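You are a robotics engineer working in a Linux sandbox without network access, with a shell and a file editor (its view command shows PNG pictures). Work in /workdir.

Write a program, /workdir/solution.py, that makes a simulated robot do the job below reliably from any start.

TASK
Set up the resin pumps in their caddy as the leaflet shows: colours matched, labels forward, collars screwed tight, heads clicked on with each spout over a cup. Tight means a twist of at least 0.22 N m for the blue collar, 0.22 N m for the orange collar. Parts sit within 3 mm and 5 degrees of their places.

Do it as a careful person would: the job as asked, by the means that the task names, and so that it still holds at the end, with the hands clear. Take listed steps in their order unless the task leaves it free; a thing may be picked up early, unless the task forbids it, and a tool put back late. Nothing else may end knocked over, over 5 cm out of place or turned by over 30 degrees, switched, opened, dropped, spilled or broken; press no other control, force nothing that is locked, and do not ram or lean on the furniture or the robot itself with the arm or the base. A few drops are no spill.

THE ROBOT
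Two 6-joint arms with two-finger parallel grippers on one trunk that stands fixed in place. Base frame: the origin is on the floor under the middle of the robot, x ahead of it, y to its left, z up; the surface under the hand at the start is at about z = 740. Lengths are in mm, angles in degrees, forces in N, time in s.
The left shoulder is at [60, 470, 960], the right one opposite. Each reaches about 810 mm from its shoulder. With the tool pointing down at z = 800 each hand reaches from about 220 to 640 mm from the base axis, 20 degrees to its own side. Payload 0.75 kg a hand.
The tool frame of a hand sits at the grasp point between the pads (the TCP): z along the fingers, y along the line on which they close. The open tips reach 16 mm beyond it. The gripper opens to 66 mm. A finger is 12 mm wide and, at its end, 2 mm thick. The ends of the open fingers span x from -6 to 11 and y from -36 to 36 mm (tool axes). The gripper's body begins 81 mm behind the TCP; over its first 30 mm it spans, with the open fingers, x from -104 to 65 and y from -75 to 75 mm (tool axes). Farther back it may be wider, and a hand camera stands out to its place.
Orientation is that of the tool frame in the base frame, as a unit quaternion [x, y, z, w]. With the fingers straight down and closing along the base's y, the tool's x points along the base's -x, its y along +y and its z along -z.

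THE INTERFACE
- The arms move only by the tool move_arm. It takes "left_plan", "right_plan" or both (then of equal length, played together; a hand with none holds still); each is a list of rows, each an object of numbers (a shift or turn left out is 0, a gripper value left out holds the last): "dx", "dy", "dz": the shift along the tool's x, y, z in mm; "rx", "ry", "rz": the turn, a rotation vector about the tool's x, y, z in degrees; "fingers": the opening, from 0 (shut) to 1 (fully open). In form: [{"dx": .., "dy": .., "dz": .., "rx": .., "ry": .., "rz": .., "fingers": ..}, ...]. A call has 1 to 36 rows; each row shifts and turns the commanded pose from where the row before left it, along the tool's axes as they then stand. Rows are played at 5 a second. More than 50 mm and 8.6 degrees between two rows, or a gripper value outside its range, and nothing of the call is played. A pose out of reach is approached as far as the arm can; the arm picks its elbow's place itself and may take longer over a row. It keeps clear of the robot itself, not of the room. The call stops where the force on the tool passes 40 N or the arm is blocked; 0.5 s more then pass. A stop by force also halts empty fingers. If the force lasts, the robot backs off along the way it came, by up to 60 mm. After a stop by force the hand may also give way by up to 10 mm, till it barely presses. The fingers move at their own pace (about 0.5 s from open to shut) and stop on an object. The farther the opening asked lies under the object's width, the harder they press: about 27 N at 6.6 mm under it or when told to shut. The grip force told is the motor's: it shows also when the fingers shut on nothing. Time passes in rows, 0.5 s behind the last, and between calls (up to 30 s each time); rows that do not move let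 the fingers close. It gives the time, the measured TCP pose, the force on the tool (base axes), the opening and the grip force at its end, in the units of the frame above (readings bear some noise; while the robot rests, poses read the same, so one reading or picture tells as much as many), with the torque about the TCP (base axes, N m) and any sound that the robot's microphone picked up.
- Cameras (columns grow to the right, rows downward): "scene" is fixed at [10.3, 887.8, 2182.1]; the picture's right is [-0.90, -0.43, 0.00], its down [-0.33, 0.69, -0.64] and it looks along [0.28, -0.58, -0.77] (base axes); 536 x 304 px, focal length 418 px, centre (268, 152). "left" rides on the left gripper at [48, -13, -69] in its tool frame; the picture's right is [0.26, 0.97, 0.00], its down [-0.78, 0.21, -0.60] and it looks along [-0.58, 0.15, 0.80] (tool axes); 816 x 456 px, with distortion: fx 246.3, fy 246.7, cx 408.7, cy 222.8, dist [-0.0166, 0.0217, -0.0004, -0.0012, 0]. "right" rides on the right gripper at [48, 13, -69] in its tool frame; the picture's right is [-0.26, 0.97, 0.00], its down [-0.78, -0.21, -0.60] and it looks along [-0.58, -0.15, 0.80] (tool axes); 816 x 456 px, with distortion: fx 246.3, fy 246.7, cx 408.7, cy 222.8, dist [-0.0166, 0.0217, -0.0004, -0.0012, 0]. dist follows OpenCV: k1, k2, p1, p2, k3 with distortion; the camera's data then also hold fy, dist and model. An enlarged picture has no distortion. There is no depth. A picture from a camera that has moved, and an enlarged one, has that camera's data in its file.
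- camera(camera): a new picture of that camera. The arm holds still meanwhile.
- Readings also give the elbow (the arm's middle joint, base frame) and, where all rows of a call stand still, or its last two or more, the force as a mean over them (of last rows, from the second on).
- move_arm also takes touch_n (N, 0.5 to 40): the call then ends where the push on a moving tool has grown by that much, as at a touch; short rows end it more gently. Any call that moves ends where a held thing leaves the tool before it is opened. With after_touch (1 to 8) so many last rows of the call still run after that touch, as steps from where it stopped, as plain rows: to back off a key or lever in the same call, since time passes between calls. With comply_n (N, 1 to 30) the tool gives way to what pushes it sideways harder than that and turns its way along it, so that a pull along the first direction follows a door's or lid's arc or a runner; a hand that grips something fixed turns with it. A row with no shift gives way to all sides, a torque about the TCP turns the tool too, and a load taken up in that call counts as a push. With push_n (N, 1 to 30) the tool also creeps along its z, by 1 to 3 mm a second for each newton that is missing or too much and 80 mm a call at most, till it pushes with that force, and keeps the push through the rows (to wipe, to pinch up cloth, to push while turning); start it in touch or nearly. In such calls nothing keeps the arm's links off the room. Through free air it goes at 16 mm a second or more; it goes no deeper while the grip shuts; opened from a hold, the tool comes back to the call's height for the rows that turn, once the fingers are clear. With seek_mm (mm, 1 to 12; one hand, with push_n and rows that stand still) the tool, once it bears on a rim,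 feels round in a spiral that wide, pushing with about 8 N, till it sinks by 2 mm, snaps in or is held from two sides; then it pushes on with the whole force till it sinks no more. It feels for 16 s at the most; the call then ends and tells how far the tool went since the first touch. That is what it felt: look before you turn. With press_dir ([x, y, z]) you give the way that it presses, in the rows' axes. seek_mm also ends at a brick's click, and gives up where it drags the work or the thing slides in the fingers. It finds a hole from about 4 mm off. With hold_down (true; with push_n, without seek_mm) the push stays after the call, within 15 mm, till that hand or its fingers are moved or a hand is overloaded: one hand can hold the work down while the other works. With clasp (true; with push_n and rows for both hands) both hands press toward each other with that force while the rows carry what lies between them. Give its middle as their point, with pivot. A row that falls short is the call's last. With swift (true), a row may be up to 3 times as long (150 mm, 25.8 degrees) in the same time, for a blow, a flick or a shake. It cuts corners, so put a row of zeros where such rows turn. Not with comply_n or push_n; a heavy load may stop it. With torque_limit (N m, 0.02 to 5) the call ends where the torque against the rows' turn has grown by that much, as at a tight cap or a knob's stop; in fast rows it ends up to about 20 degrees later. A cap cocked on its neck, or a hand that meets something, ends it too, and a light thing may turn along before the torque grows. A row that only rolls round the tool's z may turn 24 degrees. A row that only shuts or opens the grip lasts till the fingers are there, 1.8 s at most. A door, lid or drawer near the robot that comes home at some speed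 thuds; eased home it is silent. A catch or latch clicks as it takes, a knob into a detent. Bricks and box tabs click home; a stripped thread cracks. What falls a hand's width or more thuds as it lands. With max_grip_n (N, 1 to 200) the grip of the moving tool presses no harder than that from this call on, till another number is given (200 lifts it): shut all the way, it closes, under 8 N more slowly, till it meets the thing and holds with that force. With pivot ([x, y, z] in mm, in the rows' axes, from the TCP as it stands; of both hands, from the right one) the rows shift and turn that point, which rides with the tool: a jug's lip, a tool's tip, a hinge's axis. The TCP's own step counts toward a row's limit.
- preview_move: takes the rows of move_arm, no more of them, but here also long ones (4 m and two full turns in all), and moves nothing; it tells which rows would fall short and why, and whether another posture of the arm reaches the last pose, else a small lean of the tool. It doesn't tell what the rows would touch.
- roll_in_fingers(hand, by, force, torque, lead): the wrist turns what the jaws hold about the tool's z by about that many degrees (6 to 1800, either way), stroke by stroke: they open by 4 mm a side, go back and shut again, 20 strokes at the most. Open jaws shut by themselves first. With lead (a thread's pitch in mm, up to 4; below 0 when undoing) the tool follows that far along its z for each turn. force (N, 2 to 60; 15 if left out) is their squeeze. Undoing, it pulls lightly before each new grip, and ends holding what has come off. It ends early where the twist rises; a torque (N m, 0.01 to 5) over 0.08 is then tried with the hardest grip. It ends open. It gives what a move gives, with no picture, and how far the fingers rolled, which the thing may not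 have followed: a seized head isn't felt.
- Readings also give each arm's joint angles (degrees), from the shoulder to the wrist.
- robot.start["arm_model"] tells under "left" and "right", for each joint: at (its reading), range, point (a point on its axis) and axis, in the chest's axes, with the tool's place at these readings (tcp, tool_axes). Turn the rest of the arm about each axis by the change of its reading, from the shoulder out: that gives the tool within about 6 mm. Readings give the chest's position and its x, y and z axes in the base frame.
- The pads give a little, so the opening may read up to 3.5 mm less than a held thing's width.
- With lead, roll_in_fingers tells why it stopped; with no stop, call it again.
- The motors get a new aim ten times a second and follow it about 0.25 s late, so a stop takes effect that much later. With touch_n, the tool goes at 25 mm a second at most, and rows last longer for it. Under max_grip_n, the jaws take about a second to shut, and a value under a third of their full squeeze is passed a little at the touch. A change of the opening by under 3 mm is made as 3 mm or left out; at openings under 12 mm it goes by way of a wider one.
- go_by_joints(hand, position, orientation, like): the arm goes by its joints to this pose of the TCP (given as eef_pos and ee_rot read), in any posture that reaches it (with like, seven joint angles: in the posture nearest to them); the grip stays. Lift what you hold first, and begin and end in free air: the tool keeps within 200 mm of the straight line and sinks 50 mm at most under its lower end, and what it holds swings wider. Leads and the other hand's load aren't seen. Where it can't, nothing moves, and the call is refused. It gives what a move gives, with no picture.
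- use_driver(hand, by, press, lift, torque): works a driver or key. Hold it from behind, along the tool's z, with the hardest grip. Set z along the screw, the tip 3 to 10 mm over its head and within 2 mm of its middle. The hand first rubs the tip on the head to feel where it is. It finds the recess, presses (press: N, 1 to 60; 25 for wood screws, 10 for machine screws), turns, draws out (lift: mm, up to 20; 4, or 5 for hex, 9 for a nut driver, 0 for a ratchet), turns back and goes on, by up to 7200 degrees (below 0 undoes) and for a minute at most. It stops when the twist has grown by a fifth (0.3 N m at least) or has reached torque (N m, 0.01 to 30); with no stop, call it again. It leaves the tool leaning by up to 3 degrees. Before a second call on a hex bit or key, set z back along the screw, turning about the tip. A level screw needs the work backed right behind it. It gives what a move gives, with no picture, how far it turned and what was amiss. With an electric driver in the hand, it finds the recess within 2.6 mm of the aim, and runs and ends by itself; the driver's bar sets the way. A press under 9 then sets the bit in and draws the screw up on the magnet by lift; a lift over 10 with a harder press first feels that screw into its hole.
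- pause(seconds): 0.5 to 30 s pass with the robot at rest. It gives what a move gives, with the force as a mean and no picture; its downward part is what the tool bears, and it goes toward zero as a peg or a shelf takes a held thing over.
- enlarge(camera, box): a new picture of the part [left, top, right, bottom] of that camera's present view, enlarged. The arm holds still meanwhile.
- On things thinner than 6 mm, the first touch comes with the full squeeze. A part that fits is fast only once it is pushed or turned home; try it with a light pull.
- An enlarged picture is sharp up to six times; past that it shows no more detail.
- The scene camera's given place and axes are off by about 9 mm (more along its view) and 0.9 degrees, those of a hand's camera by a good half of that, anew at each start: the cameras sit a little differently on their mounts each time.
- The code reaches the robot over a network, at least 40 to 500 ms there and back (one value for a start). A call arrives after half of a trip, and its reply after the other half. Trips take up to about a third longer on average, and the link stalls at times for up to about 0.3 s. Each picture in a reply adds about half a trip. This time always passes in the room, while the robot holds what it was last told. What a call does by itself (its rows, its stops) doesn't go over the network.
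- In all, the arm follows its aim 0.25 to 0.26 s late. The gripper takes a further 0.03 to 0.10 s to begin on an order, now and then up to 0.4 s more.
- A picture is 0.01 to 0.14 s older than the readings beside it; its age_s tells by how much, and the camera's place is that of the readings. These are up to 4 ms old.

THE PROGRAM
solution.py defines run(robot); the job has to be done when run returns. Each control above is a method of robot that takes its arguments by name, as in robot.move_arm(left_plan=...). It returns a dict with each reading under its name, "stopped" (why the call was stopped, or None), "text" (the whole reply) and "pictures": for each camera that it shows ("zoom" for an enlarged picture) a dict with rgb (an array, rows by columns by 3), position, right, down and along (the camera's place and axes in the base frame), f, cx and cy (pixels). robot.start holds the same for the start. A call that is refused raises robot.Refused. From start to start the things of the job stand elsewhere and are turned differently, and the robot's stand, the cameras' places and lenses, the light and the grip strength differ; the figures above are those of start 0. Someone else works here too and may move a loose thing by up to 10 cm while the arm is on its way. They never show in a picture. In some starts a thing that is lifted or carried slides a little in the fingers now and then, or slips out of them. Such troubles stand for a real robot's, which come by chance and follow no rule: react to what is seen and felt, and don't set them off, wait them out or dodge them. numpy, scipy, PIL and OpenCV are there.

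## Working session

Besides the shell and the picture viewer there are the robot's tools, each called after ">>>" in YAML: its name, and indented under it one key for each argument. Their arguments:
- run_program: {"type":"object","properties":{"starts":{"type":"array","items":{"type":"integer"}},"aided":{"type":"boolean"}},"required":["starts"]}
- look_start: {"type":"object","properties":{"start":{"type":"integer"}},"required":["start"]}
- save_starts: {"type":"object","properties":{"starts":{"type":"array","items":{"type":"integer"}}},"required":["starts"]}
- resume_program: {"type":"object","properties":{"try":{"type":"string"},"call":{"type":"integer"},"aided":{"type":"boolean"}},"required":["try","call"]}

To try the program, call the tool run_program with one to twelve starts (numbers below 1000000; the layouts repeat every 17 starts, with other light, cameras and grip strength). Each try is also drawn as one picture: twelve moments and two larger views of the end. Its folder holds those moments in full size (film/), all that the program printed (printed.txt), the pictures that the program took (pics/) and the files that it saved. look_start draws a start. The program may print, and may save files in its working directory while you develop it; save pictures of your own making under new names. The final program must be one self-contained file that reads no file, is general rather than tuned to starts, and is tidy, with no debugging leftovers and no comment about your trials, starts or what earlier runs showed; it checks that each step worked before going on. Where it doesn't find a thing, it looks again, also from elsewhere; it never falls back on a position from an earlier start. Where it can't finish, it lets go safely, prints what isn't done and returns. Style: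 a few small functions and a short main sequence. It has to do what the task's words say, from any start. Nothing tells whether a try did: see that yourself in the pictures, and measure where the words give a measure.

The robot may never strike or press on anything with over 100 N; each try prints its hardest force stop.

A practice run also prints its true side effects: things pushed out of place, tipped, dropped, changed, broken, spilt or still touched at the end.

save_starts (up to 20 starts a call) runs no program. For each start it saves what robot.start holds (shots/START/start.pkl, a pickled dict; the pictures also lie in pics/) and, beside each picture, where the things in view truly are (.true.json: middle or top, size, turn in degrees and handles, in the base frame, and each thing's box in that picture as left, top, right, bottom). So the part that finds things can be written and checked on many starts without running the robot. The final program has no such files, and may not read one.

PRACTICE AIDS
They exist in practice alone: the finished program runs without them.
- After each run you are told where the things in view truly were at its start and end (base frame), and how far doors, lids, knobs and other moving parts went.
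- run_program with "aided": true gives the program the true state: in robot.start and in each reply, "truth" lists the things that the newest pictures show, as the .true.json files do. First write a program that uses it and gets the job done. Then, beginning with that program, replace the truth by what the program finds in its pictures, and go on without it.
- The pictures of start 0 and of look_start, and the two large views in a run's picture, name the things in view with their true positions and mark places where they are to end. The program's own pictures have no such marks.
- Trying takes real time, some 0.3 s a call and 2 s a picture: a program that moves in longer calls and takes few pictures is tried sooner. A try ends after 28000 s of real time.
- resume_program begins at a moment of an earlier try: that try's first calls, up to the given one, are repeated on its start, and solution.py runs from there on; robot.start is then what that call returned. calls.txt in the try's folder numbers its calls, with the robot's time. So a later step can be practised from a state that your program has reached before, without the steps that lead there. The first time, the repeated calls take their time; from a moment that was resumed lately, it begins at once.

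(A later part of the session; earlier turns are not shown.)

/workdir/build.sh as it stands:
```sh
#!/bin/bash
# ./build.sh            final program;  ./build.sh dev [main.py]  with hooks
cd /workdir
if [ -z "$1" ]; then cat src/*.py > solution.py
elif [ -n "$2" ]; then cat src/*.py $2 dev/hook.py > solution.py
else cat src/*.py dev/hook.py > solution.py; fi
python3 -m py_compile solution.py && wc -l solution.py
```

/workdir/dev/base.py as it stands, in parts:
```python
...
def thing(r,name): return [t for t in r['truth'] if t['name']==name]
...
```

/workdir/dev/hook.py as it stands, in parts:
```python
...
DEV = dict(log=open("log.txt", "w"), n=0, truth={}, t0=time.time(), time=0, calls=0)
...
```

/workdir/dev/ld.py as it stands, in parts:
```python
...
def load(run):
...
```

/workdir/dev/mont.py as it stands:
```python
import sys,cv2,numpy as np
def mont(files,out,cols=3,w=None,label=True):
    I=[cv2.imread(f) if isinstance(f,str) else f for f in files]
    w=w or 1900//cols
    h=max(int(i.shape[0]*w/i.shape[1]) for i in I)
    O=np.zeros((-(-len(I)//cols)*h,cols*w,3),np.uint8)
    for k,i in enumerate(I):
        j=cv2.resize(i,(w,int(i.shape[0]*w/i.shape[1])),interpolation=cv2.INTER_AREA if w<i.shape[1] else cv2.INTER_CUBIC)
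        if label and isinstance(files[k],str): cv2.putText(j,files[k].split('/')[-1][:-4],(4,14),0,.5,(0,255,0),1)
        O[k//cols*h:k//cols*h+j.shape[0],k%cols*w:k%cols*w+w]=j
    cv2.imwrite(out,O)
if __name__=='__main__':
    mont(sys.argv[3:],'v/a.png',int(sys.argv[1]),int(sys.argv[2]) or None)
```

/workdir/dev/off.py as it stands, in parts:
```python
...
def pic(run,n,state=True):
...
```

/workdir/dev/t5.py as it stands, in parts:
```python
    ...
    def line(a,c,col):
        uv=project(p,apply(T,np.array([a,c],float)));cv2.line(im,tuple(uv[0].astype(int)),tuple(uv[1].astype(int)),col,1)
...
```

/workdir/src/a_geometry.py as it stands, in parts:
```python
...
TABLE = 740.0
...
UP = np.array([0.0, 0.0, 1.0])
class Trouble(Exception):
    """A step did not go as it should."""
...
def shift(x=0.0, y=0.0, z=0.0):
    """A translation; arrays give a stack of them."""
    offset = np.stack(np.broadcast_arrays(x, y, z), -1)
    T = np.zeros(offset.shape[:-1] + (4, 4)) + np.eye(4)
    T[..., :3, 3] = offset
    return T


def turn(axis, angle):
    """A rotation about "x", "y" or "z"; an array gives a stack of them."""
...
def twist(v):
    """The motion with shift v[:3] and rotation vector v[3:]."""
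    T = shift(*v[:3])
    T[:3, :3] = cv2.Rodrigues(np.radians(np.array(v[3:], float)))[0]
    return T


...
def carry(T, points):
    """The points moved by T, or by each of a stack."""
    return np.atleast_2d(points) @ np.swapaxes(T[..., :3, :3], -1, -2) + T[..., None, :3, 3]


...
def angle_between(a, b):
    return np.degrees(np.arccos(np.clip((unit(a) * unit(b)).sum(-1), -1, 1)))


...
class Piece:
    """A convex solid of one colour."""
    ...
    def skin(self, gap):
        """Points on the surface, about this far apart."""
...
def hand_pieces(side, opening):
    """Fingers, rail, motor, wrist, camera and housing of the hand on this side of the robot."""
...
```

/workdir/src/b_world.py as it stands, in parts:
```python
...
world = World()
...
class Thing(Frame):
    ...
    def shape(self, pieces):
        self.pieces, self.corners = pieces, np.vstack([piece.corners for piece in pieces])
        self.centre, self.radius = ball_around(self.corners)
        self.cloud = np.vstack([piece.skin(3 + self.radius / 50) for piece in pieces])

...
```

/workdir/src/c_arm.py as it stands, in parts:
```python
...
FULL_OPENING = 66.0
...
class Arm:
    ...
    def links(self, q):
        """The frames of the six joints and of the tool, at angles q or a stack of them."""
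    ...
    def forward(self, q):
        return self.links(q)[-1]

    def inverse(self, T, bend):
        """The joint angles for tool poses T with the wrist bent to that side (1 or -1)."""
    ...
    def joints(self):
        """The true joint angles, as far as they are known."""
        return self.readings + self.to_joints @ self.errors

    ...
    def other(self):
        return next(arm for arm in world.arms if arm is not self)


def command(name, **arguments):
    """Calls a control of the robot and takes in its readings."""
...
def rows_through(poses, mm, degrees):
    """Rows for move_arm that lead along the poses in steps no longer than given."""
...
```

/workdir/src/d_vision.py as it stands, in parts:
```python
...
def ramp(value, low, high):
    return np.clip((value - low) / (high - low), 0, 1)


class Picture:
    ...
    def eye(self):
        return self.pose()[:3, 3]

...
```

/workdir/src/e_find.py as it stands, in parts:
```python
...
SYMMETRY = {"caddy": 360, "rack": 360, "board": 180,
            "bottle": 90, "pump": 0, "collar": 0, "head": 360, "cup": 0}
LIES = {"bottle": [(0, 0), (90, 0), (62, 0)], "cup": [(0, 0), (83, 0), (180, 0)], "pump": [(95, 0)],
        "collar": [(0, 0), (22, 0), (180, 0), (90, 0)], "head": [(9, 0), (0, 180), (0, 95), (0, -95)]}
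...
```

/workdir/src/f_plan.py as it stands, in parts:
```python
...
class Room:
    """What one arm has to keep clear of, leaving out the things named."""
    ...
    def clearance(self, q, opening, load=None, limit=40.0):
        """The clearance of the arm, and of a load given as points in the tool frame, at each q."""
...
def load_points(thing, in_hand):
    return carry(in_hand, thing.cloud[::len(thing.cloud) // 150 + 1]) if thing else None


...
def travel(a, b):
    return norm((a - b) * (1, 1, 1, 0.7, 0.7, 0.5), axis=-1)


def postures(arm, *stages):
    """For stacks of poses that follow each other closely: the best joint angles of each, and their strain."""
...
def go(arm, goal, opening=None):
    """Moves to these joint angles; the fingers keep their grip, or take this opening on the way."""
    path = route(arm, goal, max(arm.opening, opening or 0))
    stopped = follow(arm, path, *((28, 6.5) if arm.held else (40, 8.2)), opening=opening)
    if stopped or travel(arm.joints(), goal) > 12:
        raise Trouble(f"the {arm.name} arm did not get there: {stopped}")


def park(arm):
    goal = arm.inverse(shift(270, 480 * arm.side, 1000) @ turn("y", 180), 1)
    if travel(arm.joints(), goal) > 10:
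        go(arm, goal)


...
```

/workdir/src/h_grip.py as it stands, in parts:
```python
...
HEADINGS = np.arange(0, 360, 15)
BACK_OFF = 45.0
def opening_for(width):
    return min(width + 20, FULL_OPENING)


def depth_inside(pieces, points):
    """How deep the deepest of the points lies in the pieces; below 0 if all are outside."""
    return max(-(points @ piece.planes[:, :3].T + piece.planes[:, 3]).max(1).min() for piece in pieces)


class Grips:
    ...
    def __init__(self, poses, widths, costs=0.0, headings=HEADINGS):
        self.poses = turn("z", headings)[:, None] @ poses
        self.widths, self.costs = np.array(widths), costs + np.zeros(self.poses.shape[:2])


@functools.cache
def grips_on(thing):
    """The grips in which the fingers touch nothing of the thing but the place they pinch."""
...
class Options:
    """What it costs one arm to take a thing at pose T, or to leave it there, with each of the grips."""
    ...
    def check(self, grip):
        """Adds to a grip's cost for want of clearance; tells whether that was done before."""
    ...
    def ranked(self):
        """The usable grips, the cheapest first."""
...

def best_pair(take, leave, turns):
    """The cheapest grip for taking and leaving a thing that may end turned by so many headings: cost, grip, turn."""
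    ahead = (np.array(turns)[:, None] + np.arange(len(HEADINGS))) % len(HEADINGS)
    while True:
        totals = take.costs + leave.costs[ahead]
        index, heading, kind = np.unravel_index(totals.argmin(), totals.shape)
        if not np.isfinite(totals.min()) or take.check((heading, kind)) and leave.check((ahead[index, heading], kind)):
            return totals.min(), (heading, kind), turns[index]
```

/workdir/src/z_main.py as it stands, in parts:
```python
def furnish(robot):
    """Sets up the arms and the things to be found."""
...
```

```bash
cd /workdir/dev; cat > u5.py <<'E'
from off import *
import matplotlib
E
cat > u5.py <<'E'
from off import *
def seq(run,arm):
    calls,st=pickle.load(open(f'/workdir/runs/{run}/calls.pkl','rb'))
    def pose(r):
        T=shift(*r[arm.name+'_eef_pos']);T[:3,:3]=Rotation.from_quat(r[arm.name+'_ee_rot']).as_matrix();return T
    def ang(r): return np.delete(r[arm.name+"_joint angles"],2)*np.array([-arm.side,1,1,-arm.side,1,-arm.side])
    C=pose(st);out=[]
    for name,k,r in calls:
        rows=k.get(arm.name+'_plan')
        if not rows: continue
        for w in rows: C=C@twist([w.get(a,0) for a in("dx","dy","dz","rx","ry","rz")])
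        b=np.sign(ang(r)[4]);out.append((arm.inverse(C,b),arm.inverse(pose(r),b),len(rows),r[arm.name+'_force']))
    return out
if __name__=='__main__':
  np.set_printoptions(precision=2)
  im=np.full((900,1800,3),255,np.uint8)
  for row,(run,arm) in enumerate((('014_start3',world.arms[1]),('014_start3',world.arms[0]),('014_start4',world.arms[1]))):
    o=seq(run,arm);c=np.array([a[0] for a in o]);q=np.array([a[1] for a in o])
    dq=np.diff(q,axis=0);lag=(c-q)[1:];pre=c[1:]-q[:-1]
    for j in range(6):
        x0,y0=150+300*j,150+300*row
        cv2.line(im,(x0-140,y0),(x0+140,y0),(200,200,200));cv2.line(im,(x0,y0-140),(x0,y0+140),(200,200,200))
        for g in(-1,-.5,.5,1): cv2.line(im,(x0-140,y0+int(g*120)),(x0+140,y0+int(g*120)),(235,235,235))
        for n,(a,b) in enumerate(zip(dq[:,j],lag[:,j])): cv2.circle(im,(int(x0+np.clip(a,-2.3,2.3)*60),int(y0-b*120)),2,[(255,0,0),(0,160,0),(0,0,255),(0,0,0)][min(n//25,3)],-1)
  cv2.imwrite('/workdir/v/a.png',im)
E
python3 u5.py; for r in 014_start3 014_start4; do grep MISS ../runs/$r/log.txt | sed 's/.*\] \[//; s/\]//' | awk '{n=int((NR-1)/24); s[n]+=$1*$1+$2*$2+$3*$3} END{for(i=0;i<6;i++) printf "%.1f ", sqrt(s[i]/24); print ""}'; done
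```

```text
2.1 2.4 3.3 2.8 2.3 3.1 
2.4 2.2 3.1 2.3 2.8 2.9 
```

View /workdir/v/a.png

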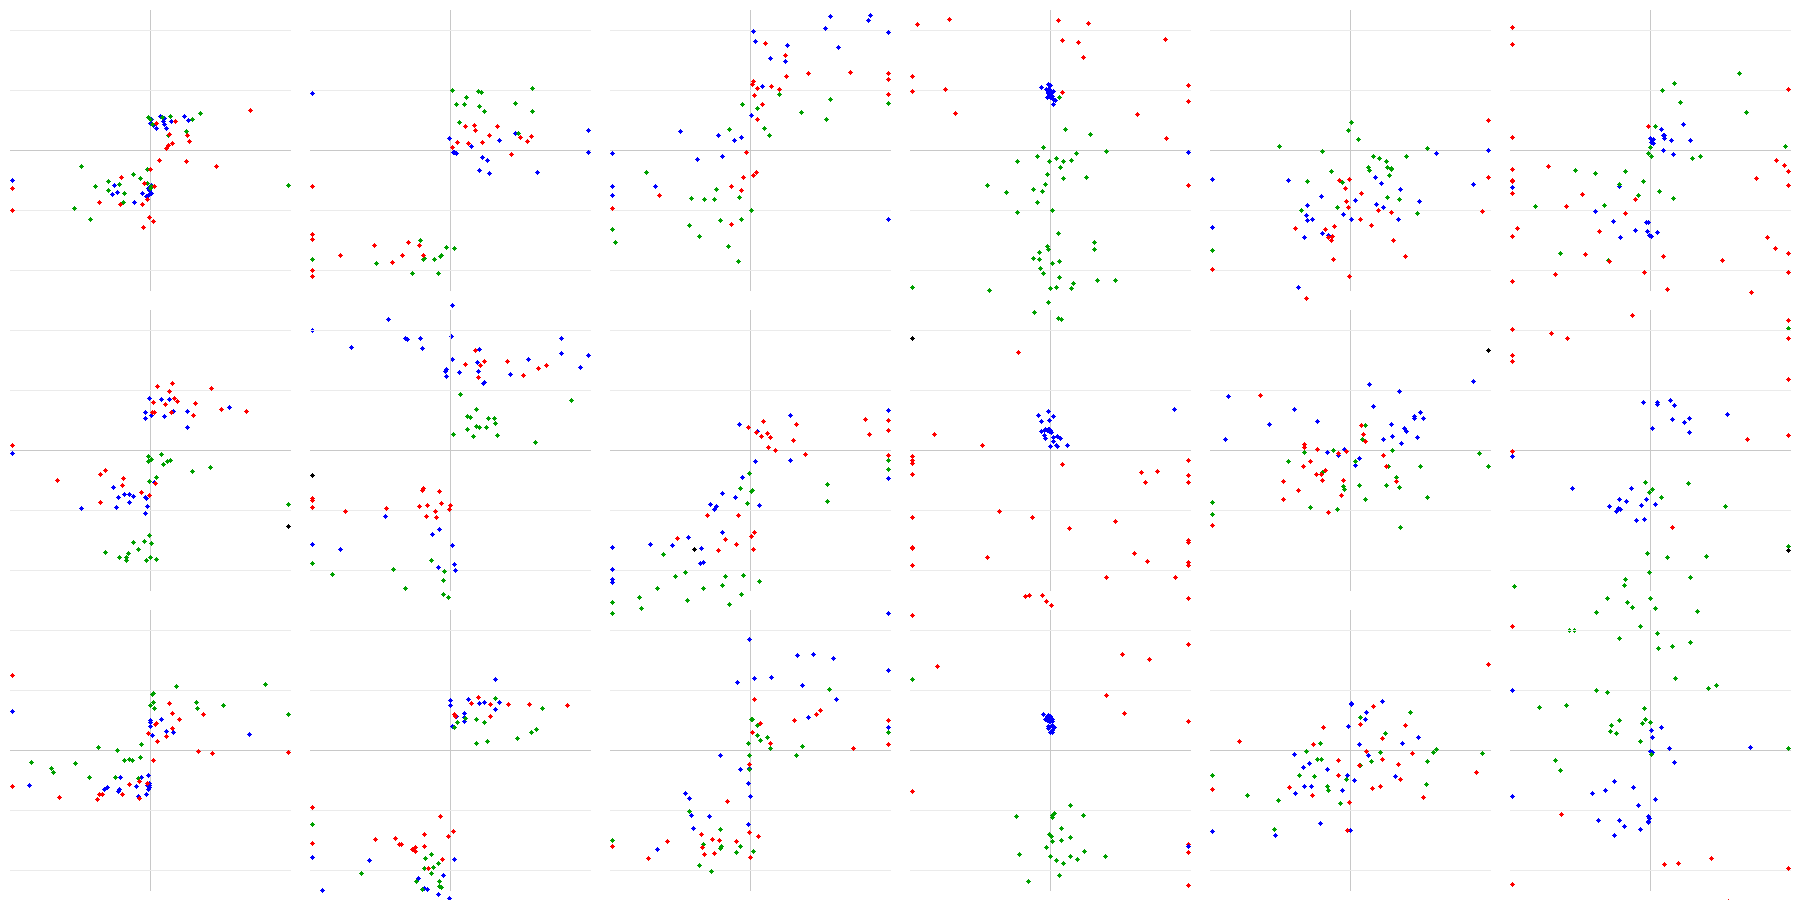

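```bash
cd /workdir/dev; python3 - <<'E'
from u5 import *
np.set_printoptions(precision=2)
o=seq('014_start4',world.arms[1]);c=np.array([a[0] for a in o]);q=np.array([a[1] for a in o])
J=[0,1,2,4]
for k in range(1,25): print(o[k][2],'dc',(c[k]-c[k-1])[J],'dq',(q[k]-q[k-1])[J],'lag',(c[k]-q[k])[J])
E
```

```text
4 dc [-0.54  0.    1.61 -0.96] dq [-0.23  0.24  0.36 -0.76] lag [-0.3   0.27  0.61 -0.3 ]
1 dc [ 0.    0.7  -1.83  1.23] dq [-0.01  0.57 -0.67  0.87] lag [-0.29  0.39 -0.55  0.05]
3 dc [-0.54 -1.22  0.91 -0.52] dq [-0.5   0.08 -0.21 -0.13] lag [-0.33 -0.91  0.57 -0.33]
3 dc [-1.98 -0.68  1.3  -0.63] dq [-2.01 -0.53  1.44 -0.92] lag [-0.29 -1.07  0.42 -0.04]
4 dc [ 0.52  1.44 -0.79  0.21] dq [ 0.    0.    0.01 -0.02] lag [ 0.23  0.37 -0.38  0.2 ]
1 dc [ 0.31  0.17  1.06 -0.99] dq [ 0.39  0.24  0.08 -0.68] lag [ 0.15  0.3   0.59 -0.11]
8 dc [-0.58 -3.59  2.67 -0.43] dq [-0.07 -2.12  2.6  -0.38] lag [-0.37 -1.17  0.67 -0.16]
1 dc [ 0.82 -0.41  1.2  -0.79] dq [ 0.19 -0.42  1.06 -0.65] lag [ 0.26 -1.16  0.8  -0.31]
2 dc [ 0.    0.    0.62 -0.61] dq [ 0.02 -0.11  0.88 -0.77] lag [ 0.24 -1.04  0.54 -0.14]
2 dc [-0.82 -0.49  1.61 -1.13] dq [-0.19 -0.37  1.38 -0.91] lag [-0.38 -1.16  0.76 -0.36]
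3 dc [ 0.01  1.56 -1.06  0.57] dq [-0.15  0.12 -0.02  0.16] lag [-0.23  0.28 -0.28  0.04]
1 dc [ 0.44 -1.56  1.2  -0.7 ] dq [ 0.01  0.04 -0.01  0.01] lag [ 0.2  -1.33  0.92 -0.67]
6 dc [ 1.6   1.81 -1.24  0.49] dq [ 1.67  0.24 -0.15  0.08] lag [ 0.13  0.24 -0.16 -0.25]
1 dc [ 0.31 -0.    0.   -0.  ] dq [ 0.28  0.04 -0.   -0.04] lag [ 0.16  0.2  -0.16 -0.22]
2 dc [ 0.    0.89 -1.27  0.48] dq [ 0.04  0.76 -1.07  0.31] lag [ 0.12  0.33 -0.36 -0.05]
3 dc [-0.99 -3.28  4.13 -1.91] dq [-0.52 -1.55  2.63 -1.24] lag [-0.35 -1.4   1.14 -0.71]
1 dc [ 0.    0.    0.43 -0.39] dq [-0.02 -0.2   0.79 -0.49] lag [-0.33 -1.2   0.78 -0.61]
2 dc [-0.   -1.06  0.46  1.02] dq [-0.03 -1.34  0.97  0.02] lag [-0.3  -0.92  0.27  0.39]
4 dc [ 0.01  1.79 -1.69  0.86] dq [-0.01  0.48 -1.01  1.14] lag [-0.28  0.39 -0.41  0.1 ]
1 dc [-0.44  0.84 -1.12  0.4 ] dq [-0.49  0.83 -0.98  0.25] lag [-0.23  0.39 -0.54  0.25]
5 dc [-0.01 -1.64  0.01  0.29] dq [-0.02 -0.01 -0.49  0.76] lag [-0.21 -1.24 -0.05 -0.22]
2 dc [-0.8   2.59 -2.32  0.8 ] dq [-0.7   0.76 -1.54  0.27] lag [-0.31  0.59 -0.83  0.31]
3 dc [-0.78  0.14 -0.77  0.63] dq [-0.77  0.3  -0.95  0.54] lag [-0.33  0.42 -0.65  0.4 ]
1 dc [ 0. -0.  0. -0.] dq [-0.01  0.01 -0.03  0.02] lag [-0.32  0.42 -0.62  0.38]
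```

```bash
cd /workdir; cat > dev/m_fric.py <<'E'

def run(robot):
    furnish(robot)
    left, arm = world.arms
    park(left)
    draw = np.random.default_rng(1)
    for spot, lean in (((330, -90, 960), 0), ((540, -330, 1000), 35)):
        T = shift(*spot) @ turn("z", 50) @ turn("y", 180 - lean)
        go(arm, postures(arm, T[None])[0][0, 0])
        c = arm.readings.copy()
        for k in range(40):
            n = c + draw.normal(size=6) * (0.4, 0.9, 0.6, 0.4, 0.4, 0.5) * (2 if k % 4 == 0 else 1)
            command("move_arm", right_plan=rows_through(arm.forward(np.array([c, n])), 4, 2)); c = n
            command("move_arm", right_plan=[{}] * 3)
E
./build.sh dev dev/m_fric.py
```

```text
1558 solution.py
```

>>> run_program:
  starts: [4]
  aided: true

```text
start 4: the program ran to its end; ended at 199 s after 163 calls; force stops 0; side effects: none; picture: runs/015_start4/film.png
truly, at the start (base frame, mm): pump caddy middle [536.0, -50.0, 760.0], turned -10.0 degrees; square resin bottle middle [586.0, 122.0, 812.0], turned 122.0 degrees; blue pump middle [621.0, -330.0, 830.0], turned -85.0 degrees; dosing cup middle [423.0, 140.0, 769.0], turned 19.0 degrees; square hardener bottle middle [529.0, 219.0, 812.0], turned -13.0 degrees; orange pump middle [614.0, -250.0, 830.0], turned -85.0 degrees; dosing cup middle [435.0, 273.0, 769.0], turned -27.0 degrees; blue collar middle [562.0, -188.0, 755.0], turned -146.0 degrees; blue pump head middle [491.0, -297.0, 758.0], turned 94.0 degrees; orange collar middle [420.0, -234.0, 755.0], turned -176.0 degrees; orange pump head middle [519.0, -359.0, 771.0], turned 95.0 degrees; bottle board middle [512.0, 212.0, 744.0], turned -102.0 degrees; pump board middle [542.0, -296.0, 806.0],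 turned -85.0 degrees
truly, at the end (base frame, mm): pump caddy middle [536.0, -50.0, 760.0], turned -10.0 degrees; square resin bottle middle [586.0, 122.0, 812.0], turned 122.0 degrees; blue pump middle [621.0, -330.0, 830.0], turned -85.0 degrees; dosing cup middle [423.0, 140.0, 769.0], turned 19.0 degrees; square hardener bottle middle [529.0, 219.0, 812.0], turned -13.0 degrees; orange pump middle [614.0, -250.0, 830.0], turned -85.0 degrees; dosing cup middle [435.0, 273.0, 769.0], turned -27.0 degrees; blue collar middle [562.0, -188.0, 755.0], turned -146.0 degrees; blue pump head middle [491.0, -297.0, 758.0], turned 94.0 degrees; orange collar middle [420.0, -234.0, 755.0], turned -176.0 degrees; orange pump head middle [519.0, -359.0, 771.0], turned 95.0 degrees; pump board middle [542.0, -296.0, 806.0], turned -85.0 degrees; leaflet middle [797.0, -102.0, 873.0], turned -92.0 degrees; bottle board middle [512.0, 212.0, 744.0], turned -102.0 degrees
```

```bash
cd /workdir/dev; python3 - <<'E'
from u5 import *
np.set_printoptions(precision=2,floatmode='fixed')
o=seq('015_start4',world.arms[1]);c=np.array([a[0] for a in o]);q=np.array([a[1] for a in o])
J=[0,1,2,3,4]
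for k in range(1,61,2): print(o[k][2],'dc',(c[k]-c[k-1])[J],'dq',(q[k]-q[k-1])[J],'creep',(q[k+1]-q[k])[J],'lag',(c[k]-q[k+1])[J])
E
```

```text
4 dc [ 0.29  1.50  0.34 -1.08  0.74] dq [-0.01  1.20  0.03 -1.04 -0.25] creep [-0.02  0.05 -0.04  0.06  0.09] lag [0.21 0.58 0.10 0.24 0.28]
2 dc [-0.21  0.54  0.19  0.11  0.03] dq [ 0.05  0.52  0.14 -0.11  0.07] creep [-0.01 -0.00  0.06 -0.00 -0.06] lag [-0.04  0.60  0.08  0.46  0.30]
1 dc [-0.30 -0.15 -0.29  0.25  0.02] dq [-0.04  0.16  0.06  0.25  0.44] creep [-0.01  0.02 -0.01 -0.00 -0.01] lag [-0.29  0.28 -0.26  0.46 -0.11]
1 dc [-0.31 -0.23  0.01 -0.11  0.51] dq [-0.33  0.02 -0.04  0.07  0.37] creep [-0.01  0.01 -0.03 -0.00  0.02] lag [-0.27  0.02 -0.18  0.28  0.01]
9 dc [-2.20 -3.42 -0.13 -0.28  0.12] dq [-2.12 -2.01 -0.34 -0.29  0.50] creep [-0.07 -0.09 -0.09  0.05  0.02] lag [-0.28 -1.29  0.13  0.24 -0.41]
4 dc [ 0.83 -1.04 -0.16  0.82  0.24] dq [ 0.38 -1.17  0.06  0.52 -0.08] creep [ 0.07 -0.10 -0.12 -0.01 -0.04] lag [ 0.11 -1.06  0.02  0.55 -0.05]
3 dc [-0.22 -1.50  0.15  0.07 -0.52] dq [-0.03 -1.50  0.04  0.21 -0.50] creep [ 0.03 -0.08  0.08 -0.06 -0.10] lag [-0.11 -0.99  0.05  0.47  0.04]
2 dc [-0.04 -0.87 -0.03  0.05 -0.00] dq [-0.02 -0.93 -0.05  0.17  0.10] creep [-0.00 -0.00 -0.02  0.00  0.02] lag [-0.13 -0.92  0.09  0.34 -0.08]
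4 dc [ 0.49  1.63  0.33 -0.69  0.61] dq [ 0.12  0.37  0.06 -0.62  0.56] creep [-0.01  0.06 -0.06  0.06  0.10] lag [ 0.26  0.27  0.42  0.22 -0.13]
2 dc [ 0.34 -0.98  0.58  0.00 -0.52] dq [ 0.34 -0.11  0.68 -0.06 -0.67] creep [-0.01  0.03 -0.05  0.06  0.12] lag [ 0.27 -0.64  0.37  0.22 -0.10]
1 dc [ 0.02  0.24 -0.59 -0.44  0.08] dq [ 0.10 -0.00  0.01 -0.42 -0.04] creep [ 0.01  0.01 -0.06 -0.00  0.04] lag [ 0.19 -0.40 -0.17  0.20 -0.03]
1 dc [ 0.10  0.68 -1.00  0.10  0.50] dq [ 0.07  0.12 -0.89  0.05  0.61] creep [ 0.06  0.02 -0.08 -0.00  0.05] lag [ 0.16  0.13 -0.20  0.24 -0.19]
4 dc [-0.63  1.40  0.23  0.71 -0.23] dq [-0.16  1.32  0.04  0.58 -0.12] creep [-0.00  0.03 -0.04  0.00  0.02] lag [-0.30  0.18  0.03  0.37 -0.32]
1 dc [-0.05 -0.40  0.47  0.09 -0.66] dq [ 0.02 -0.01 -0.01 -0.01 -0.24] creep [-0.06 -0.04  0.06  0.04 -0.44] lag [-0.31 -0.18  0.45  0.42 -0.30]
2 dc [ 0.36  0.61 -0.39 -0.01  0.19] dq [ 0.05  0.09  0.01  0.00 -0.10] creep [ 0.01  0.02 -0.03 -0.00  0.01] lag [-0.01  0.33  0.07  0.41 -0.02]
1 dc [ 0.35  0.23 -0.06 -0.11  0.42] dq [0.23 0.07 0.13 0.07 0.15] creep [-0.02  0.10 -0.09  0.05  0.10] lag [ 0.13  0.38 -0.03  0.18  0.16]
4 dc [-0.11  0.04 -1.69  0.29 -0.52] dq [ 0.01  0.27 -1.29  0.23 -0.27] creep [ 0.03 -0.03  0.01 -0.06 -0.08] lag [-0.02  0.18 -0.44  0.30 -0.02]
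3 dc [-0.04  0.62  0.69  0.14 -0.33] dq [-0.01  0.58  0.05  0.12 -0.43] creep [-0.03  0.07 -0.03  0.06  0.06] lag [-0.03  0.16  0.24  0.27  0.02]
2 dc [ 0.70 -0.12 -0.38  0.06 -0.09] dq [ 0.58 -0.03  0.06  0.04  0.07] creep [ 0.03 -0.06  0.09 -0.06 -0.14] lag [ 0.06  0.12 -0.30  0.34 -0.00]
1 dc [ 0.01  0.01 -0.42  0.20 -0.41] dq [-0.02  0.11 -0.51  0.30 -0.02] creep [ 0.04 -0.01 -0.01 -0.06 -0.07] lag [ 0.05  0.04 -0.20  0.30 -0.32]
11 dc [ 1.17 -2.86 -2.76  0.53  1.96] dq [ 1.22 -1.74 -2.64  0.36  1.69] creep [-0.00  0.02 -0.11  0.00  0.09] lag [ 0.01 -1.11 -0.21  0.47 -0.15]
2 dc [-0.49  0.54 -0.53 -0.20 -0.13] dq [-0.13 -0.06 -0.41  0.10 -0.10] creep [-0.03  0.02 -0.08 -0.00  0.07] lag [-0.32 -0.52 -0.25  0.18 -0.25]
1 dc [-0.16  0.26 -0.12 -0.34 -0.13] dq [-0.18  0.03 -0.05 -0.20 -0.38] creep [-0.01  0.04 -0.09 -0.01  0.04] lag [-0.29 -0.34 -0.23  0.04 -0.03]
4 dc [-0.01 -1.04 -0.60  0.61 -0.04] dq [-0.08 -0.26 -0.57  0.40  0.10] creep [-0.03 -0.10  0.09  0.06 -0.14] lag [-0.18 -1.01 -0.36  0.20 -0.04]
3 dc [ 0.40 -0.79 -0.23  0.35  0.21] dq [ 0.14 -0.82 -0.04  0.03  0.09] creep [ 0.01  0.03 -0.15 -0.00  0.11] lag [ 0.06 -1.01 -0.39  0.52 -0.03]
3 dc [ 0.32 -0.56 -0.59 -0.35 -0.18] dq [ 0.28 -0.30 -0.77 -0.10  0.19] creep [-0.01 -0.08  0.04  0.05 -0.12] lag [ 0.11 -1.20 -0.25  0.23 -0.28]
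2 dc [-0.47  0.14 -1.27  0.01  0.36] dq [ 0.06  0.03 -1.09 -0.19  0.25] creep [-0.02 -0.06 -0.08  0.05 -0.01] lag [-0.41 -1.03 -0.35  0.38 -0.16]
2 dc [-0.25  0.23  0.39  0.25  0.80] dq [-0.24 -0.01 -0.02  0.17  0.33] creep [-0.05 -0.02 -0.03  0.07  0.40] lag [-0.36 -0.78  0.09  0.38 -0.09]
2 dc [-0.48 -0.22 -0.09  0.10 -0.02] dq [-0.57  0.01 -0.06  0.15  0.26] creep [ 0.02 -0.04  0.02 -0.06 -0.08] lag [-0.29 -0.97  0.04  0.39 -0.29]
3 dc [-0.66  0.77 -0.39 -0.47  0.27] dq [-0.53  0.06 -0.11 -0.21 -0.10] creep [-0.04 -0.01 -0.07  0.05  0.18] lag [-0.38 -0.24 -0.16  0.07 -0.11]
```

```bash
cd /workdir; python3 - <<'E'
p='src/h_grip.py';s=open(p).read()
s=s[:s.index('def best_pair')]+'''def best_pair(take, leave, extra):
    """The cheapest grip for both taking and leaving a thing, given the extra cost of each heading it may end in."""
    turns = np.flatnonzero(np.isfinite(extra))
    ahead = (turns[:, None] + np.arange(len(HEADINGS))) % len(HEADINGS)
    while len(turns):
        totals = take.costs + leave.costs[ahead] + extra[turns, None, None]
        index, heading, kind = np.unravel_index(totals.argmin(), totals.shape)
        if not np.isfinite(totals.min()):
            break
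        if take.check((heading, kind)) and leave.check((ahead[index, heading], kind)):
            return totals.min(), (heading, kind)
    return np.inf, None


@functools.cache
def swept_hand(side, width):
    """The pieces of a hand as it closes on this width, and points on them."""
    pairs = zip(hand_pieces(side, width), hand_pieces(side, opening_for(width)))
    pieces = [Piece(np.vstack([shut.corners, wide.corners]), shut.colour) for shut, wide in pairs]
    return pieces, np.vstack([piece.skin(4 if piece.colour == "finger" else 16) for piece in pieces])


def hand_gap(giver, first, second):
    """How far apart two hands stay that hold one thing; each grip is a pose and a width."""
    pieces, points = swept_hand(giver.side, first[1])[0], swept_hand(-giver.side, second[1])[1]
    points = carry(inv(first[0]) @ second[0], points)
    fingers = [piece for piece in pieces if piece.colour == "finger"]
    return min(-depth_inside(fingers, points), -depth_inside([p for p in pieces if p not in fingers], points) - 6)


def best_handover(take, leave, extra):
    """The cheapest pair of grips for one hand to take a thing and the other to leave it: cost and both grips."""
    firsts, ends = list(itertools.islice(take.ranked(), 250)), list(itertools.islice(leave.ranked(), 250))
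    seconds = {}
    for (heading, kind), turned in itertools.product(ends, np.flatnonzero(np.isfinite(extra))):
        grip = ((heading - turned) % len(HEADINGS), kind)
        seconds[grip] = min(seconds.get(grip, np.inf), leave.costs[heading, kind] + extra[turned])
    best = (np.inf, None, None)
    if firsts and seconds:
        ways = take.grips.poses[tuple(np.transpose(firsts))][:, :3, 2], leave.grips.poses[tuple(np.transpose(list(seconds)))][:, :3, 2]
        facing = angle_between(ways[0][:, None], ways[1])
        costs = np.add.outer([take.costs[grip] for grip in firsts], list(seconds.values())) + 6 * ramp(facing, 130, 60) ** 2
        for i, j in zip(*np.unravel_index(np.argsort(costs, axis=None)[:4000], costs.shape)):
            if costs[i, j] >= best[0]:
                break
            first, second = firsts[i], list(seconds)[j]
            gap = hand_gap(take.arm, take.grips.one(first), leave.grips.one(second))
            if gap > 3 and costs[i, j] + 2 * ramp(gap, 9, 3) < best[0]:
                best = (costs[i, j] + 2 * ramp(gap, 9, 3), first, second)
    return best


# ---------------------------------------------------------------- planning a transfer

REST_SPOTS = [(245, 55), (250, 120), (330, 70), (490, -90), (260, -220), (260, 220), (270, -320), (520, -160)]
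LIFT = {"bottle": 45, "pump": 135, "collar": 40, "head": 40, "cup": 30}


class Place:
    """Where a thing is to go: a pose on a base (None for the table), and the extra cost of each heading."""

    def __init__(self, thing, base, local, heights, extra=None):
        self.base, self.local, self.heights, self.extra = base, local, heights, extra
        if extra is None:
            self.extra = np.where((HEADINGS == 0) | (SYMMETRY[thing.kind] == 0), 0, np.inf)
        self.options = [Options(arm, thing, self.pose(), heights[0]) for arm in world.arms]

    def pose(self):
        return self.base.pose() @ self.local if self.base else self.local


def rest_places(thing, goal=None):
    """Free spots where the thing can stand, each costed by the way on from there to a goal."""
    room, standing = Room(world.arms[0], thing, world.arms[1].hand), turn("y", LIES[thing.kind][0][0])
    standing = shift(z=TABLE - carry(standing, thing.corners)[:, 2].min())
    for spot in REST_SPOTS:
        if room.tree.query((*spot, TABLE + 10))[0] > norm(thing.corners[:, :2], axis=1).max() + 12:
            place = Place(thing, None, shift(*spot) @ standing, (30, 6), np.full(len(HEADINGS), 3.0))
            for turned in range(len(HEADINGS) if goal else 0):
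                extra = np.roll(goal.extra, turned)
                place.extra[turned] += min(best_pair(*pair, extra)[0] for pair in zip(goal.options, place.options))
            yield place


def plan_transfer(thing, goal, direct=True):
    """The best first leg towards a place: the options of the first hand, its grip, the second hand's grip or None, and where it ends."""
    takes = [Options(arm, thing, thing.pose(), LIFT[thing.kind]) for arm in world.arms]
    plans = [(np.inf,)]

    def carrying(place):
        for take, leave in zip(takes, place.options):
            cost, grip = best_pair(take, leave, place.extra)
            plans.append((cost, take, grip, None, place))

    def passing(place):
        for take, leave in zip(takes, place.options[::-1]):
            cost, grip, second = best_handover(take, leave, place.extra)
            plans.append((cost + 6, take, grip, second, place))

    def least():
        return min(plans, key=lambda plan: plan[0])

    if direct:
        carrying(goal)
    if least()[0] > 4.5:
        rests = list(rest_places(thing, goal if direct else None)) if thing.kind in LIES and thing.kind != "pump" else []
        rests = [place for place in rests if norm(place.pose()[:3, 3] - thing.pose()[:3, 3]) > 30 or not direct]
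        for place in rests:
            carrying(place)
        if least()[0] > 8 and direct:
            passing(goal)
        for place in sorted(rests, key=lambda place: place.extra.min())[:3]:
            if least()[0] > 8 + place.extra.min():
                passing(place)
    if not np.isfinite(least()[0]):
        raise Trouble(f"no grip takes the {thing} to its place")
    return least()


def meeting(giver, thing, grip):
    """The postures in which one hand offers the thing and the other waits short of this grip on it."""
    turns = np.zeros((1500, 4, 4)) + np.eye(4)
    turns[:, :3, :3] = Rotation.random(len(turns), random_state=0).as_matrix()
    spots = np.random.default_rng(0).uniform((280, -70, 960), (400, 70, 1050), (len(turns), 3))
    poses, taker, back = shift(*spots.T) @ turns, giver.other(), shift(z=-BACK_OFF)
    giving, first = postures(giver, poses @ inv(thing.local), poses @ inv(thing.local) @ back)
    taking, second = postures(taker, poses @ grip @ back, poses @ grip)
    apart = (giver.links(giving[0])[3] - taker.links(taking[1])[3])[:, 1, 3] * giver.side
    cost = first + second + 4 * ramp(apart, 300, 100) + travel(giving[0], giver.joints()) / 100
    if thing.kind == "bottle":
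        cost += angle_between(poses[:, :3, 2], UP) / 15
    rooms = Room(giver, taker.hand), Room(taker, giver.hand, thing)
    for k in np.argsort(cost)[:np.isfinite(cost).sum()]:
        if (rooms[0].clearance(giving[:, k], giver.opening, load_points(thing, thing.local)).min() > 25
                and rooms[1].clearance(taking[:, k], FULL_OPENING).min() > 25):
            return giving[0, k], taking[0, k]
    raise Trouble(f"the hands cannot meet over the {thing}")


'''
s=s.replace('''        self.widths, self.costs = np.array(widths), costs + np.zeros(self.poses.shape[:2])
''','''        self.widths, self.costs = np.array(widths), costs + np.zeros(self.poses.shape[:2])

    def one(self, grip):
        return self.poses[grip], self.widths[grip[1]]
''')
open(p,'w').write(s)
E
cd dev; cat > lay.py <<'E'
"""world as surveyed, for offline planning: layouts from truth"""
from off import *
exec(open('/workdir/dev/hook.py').read().split('TRUE_NAME =')[1].split('_fuse =')[0].join(['TRUE_NAME =','']));DEV={}
for s in range(17,34):
    t=pic(f'01[01]_start{s}',14,False).truth
    print(s-17,'caddy',t['pump caddy'][0]['yaw'],*[f"{k.split()[1][0] if 'bottle' in k else k[0]}{k[-4:]} {v['centre'][0]:.0f},{v['centre'][1]:.0f} t{v['tilt']}" for k in t if 'square' in k or 'head' in k or 'cup' in k for v in t[k] if v['tilt']>12],sep=' | ')
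E
python3 lay.py
```

```text
0 | caddy | -165.0 | d cup 399,272 t84
1 | caddy | -87.0 | d cup 372,95 t83 | rttle 691,128 t90 | ohead 399,-522 t180 | bhead 327,-396 t15
2 | caddy | -103.0
3 | caddy | -89.0 | d cup 371,195 t83 | bhead 501,-381 t180
4 | caddy | -10.0
5 | caddy | -90.0 | rttle 664,181 t90 | ohead 441,-513 t180 | bhead 378,-377 t90
6 | caddy | 84.0 | ohead 506,-443 t18
7 | caddy | -90.0 | ohead 454,-493 t15
8 | caddy | -90.0 | d cup 371,257 t84 | ohead 427,-524 t180 | bhead 514,-355 t13 | httle 531,345 t90
9 | caddy | 20.0 | d cup 442,242 t83
10 | caddy | -93.0 | ohead 558,-497 t14 | d cup 438,281 t83
11 | caddy | -90.0 | bhead 368,-458 t180 | ohead 515,-401 t16
12 | caddy | -26.0 | d cup 378,155 t83 | httle 642,384 t90
13 | caddy | -98.0 | ohead 561,-456 t18 | d cup 390,258 t83
14 | caddy | -110.0
15 | caddy | -91.0 | ohead 505,-456 t90 | rttle 668,106 t64 | bhead 357,-311 t180
16 | caddy | 170.0 | bhead 391,-250 t180 | ohead 510,-446 t100 | d cup 384,135 t83
```

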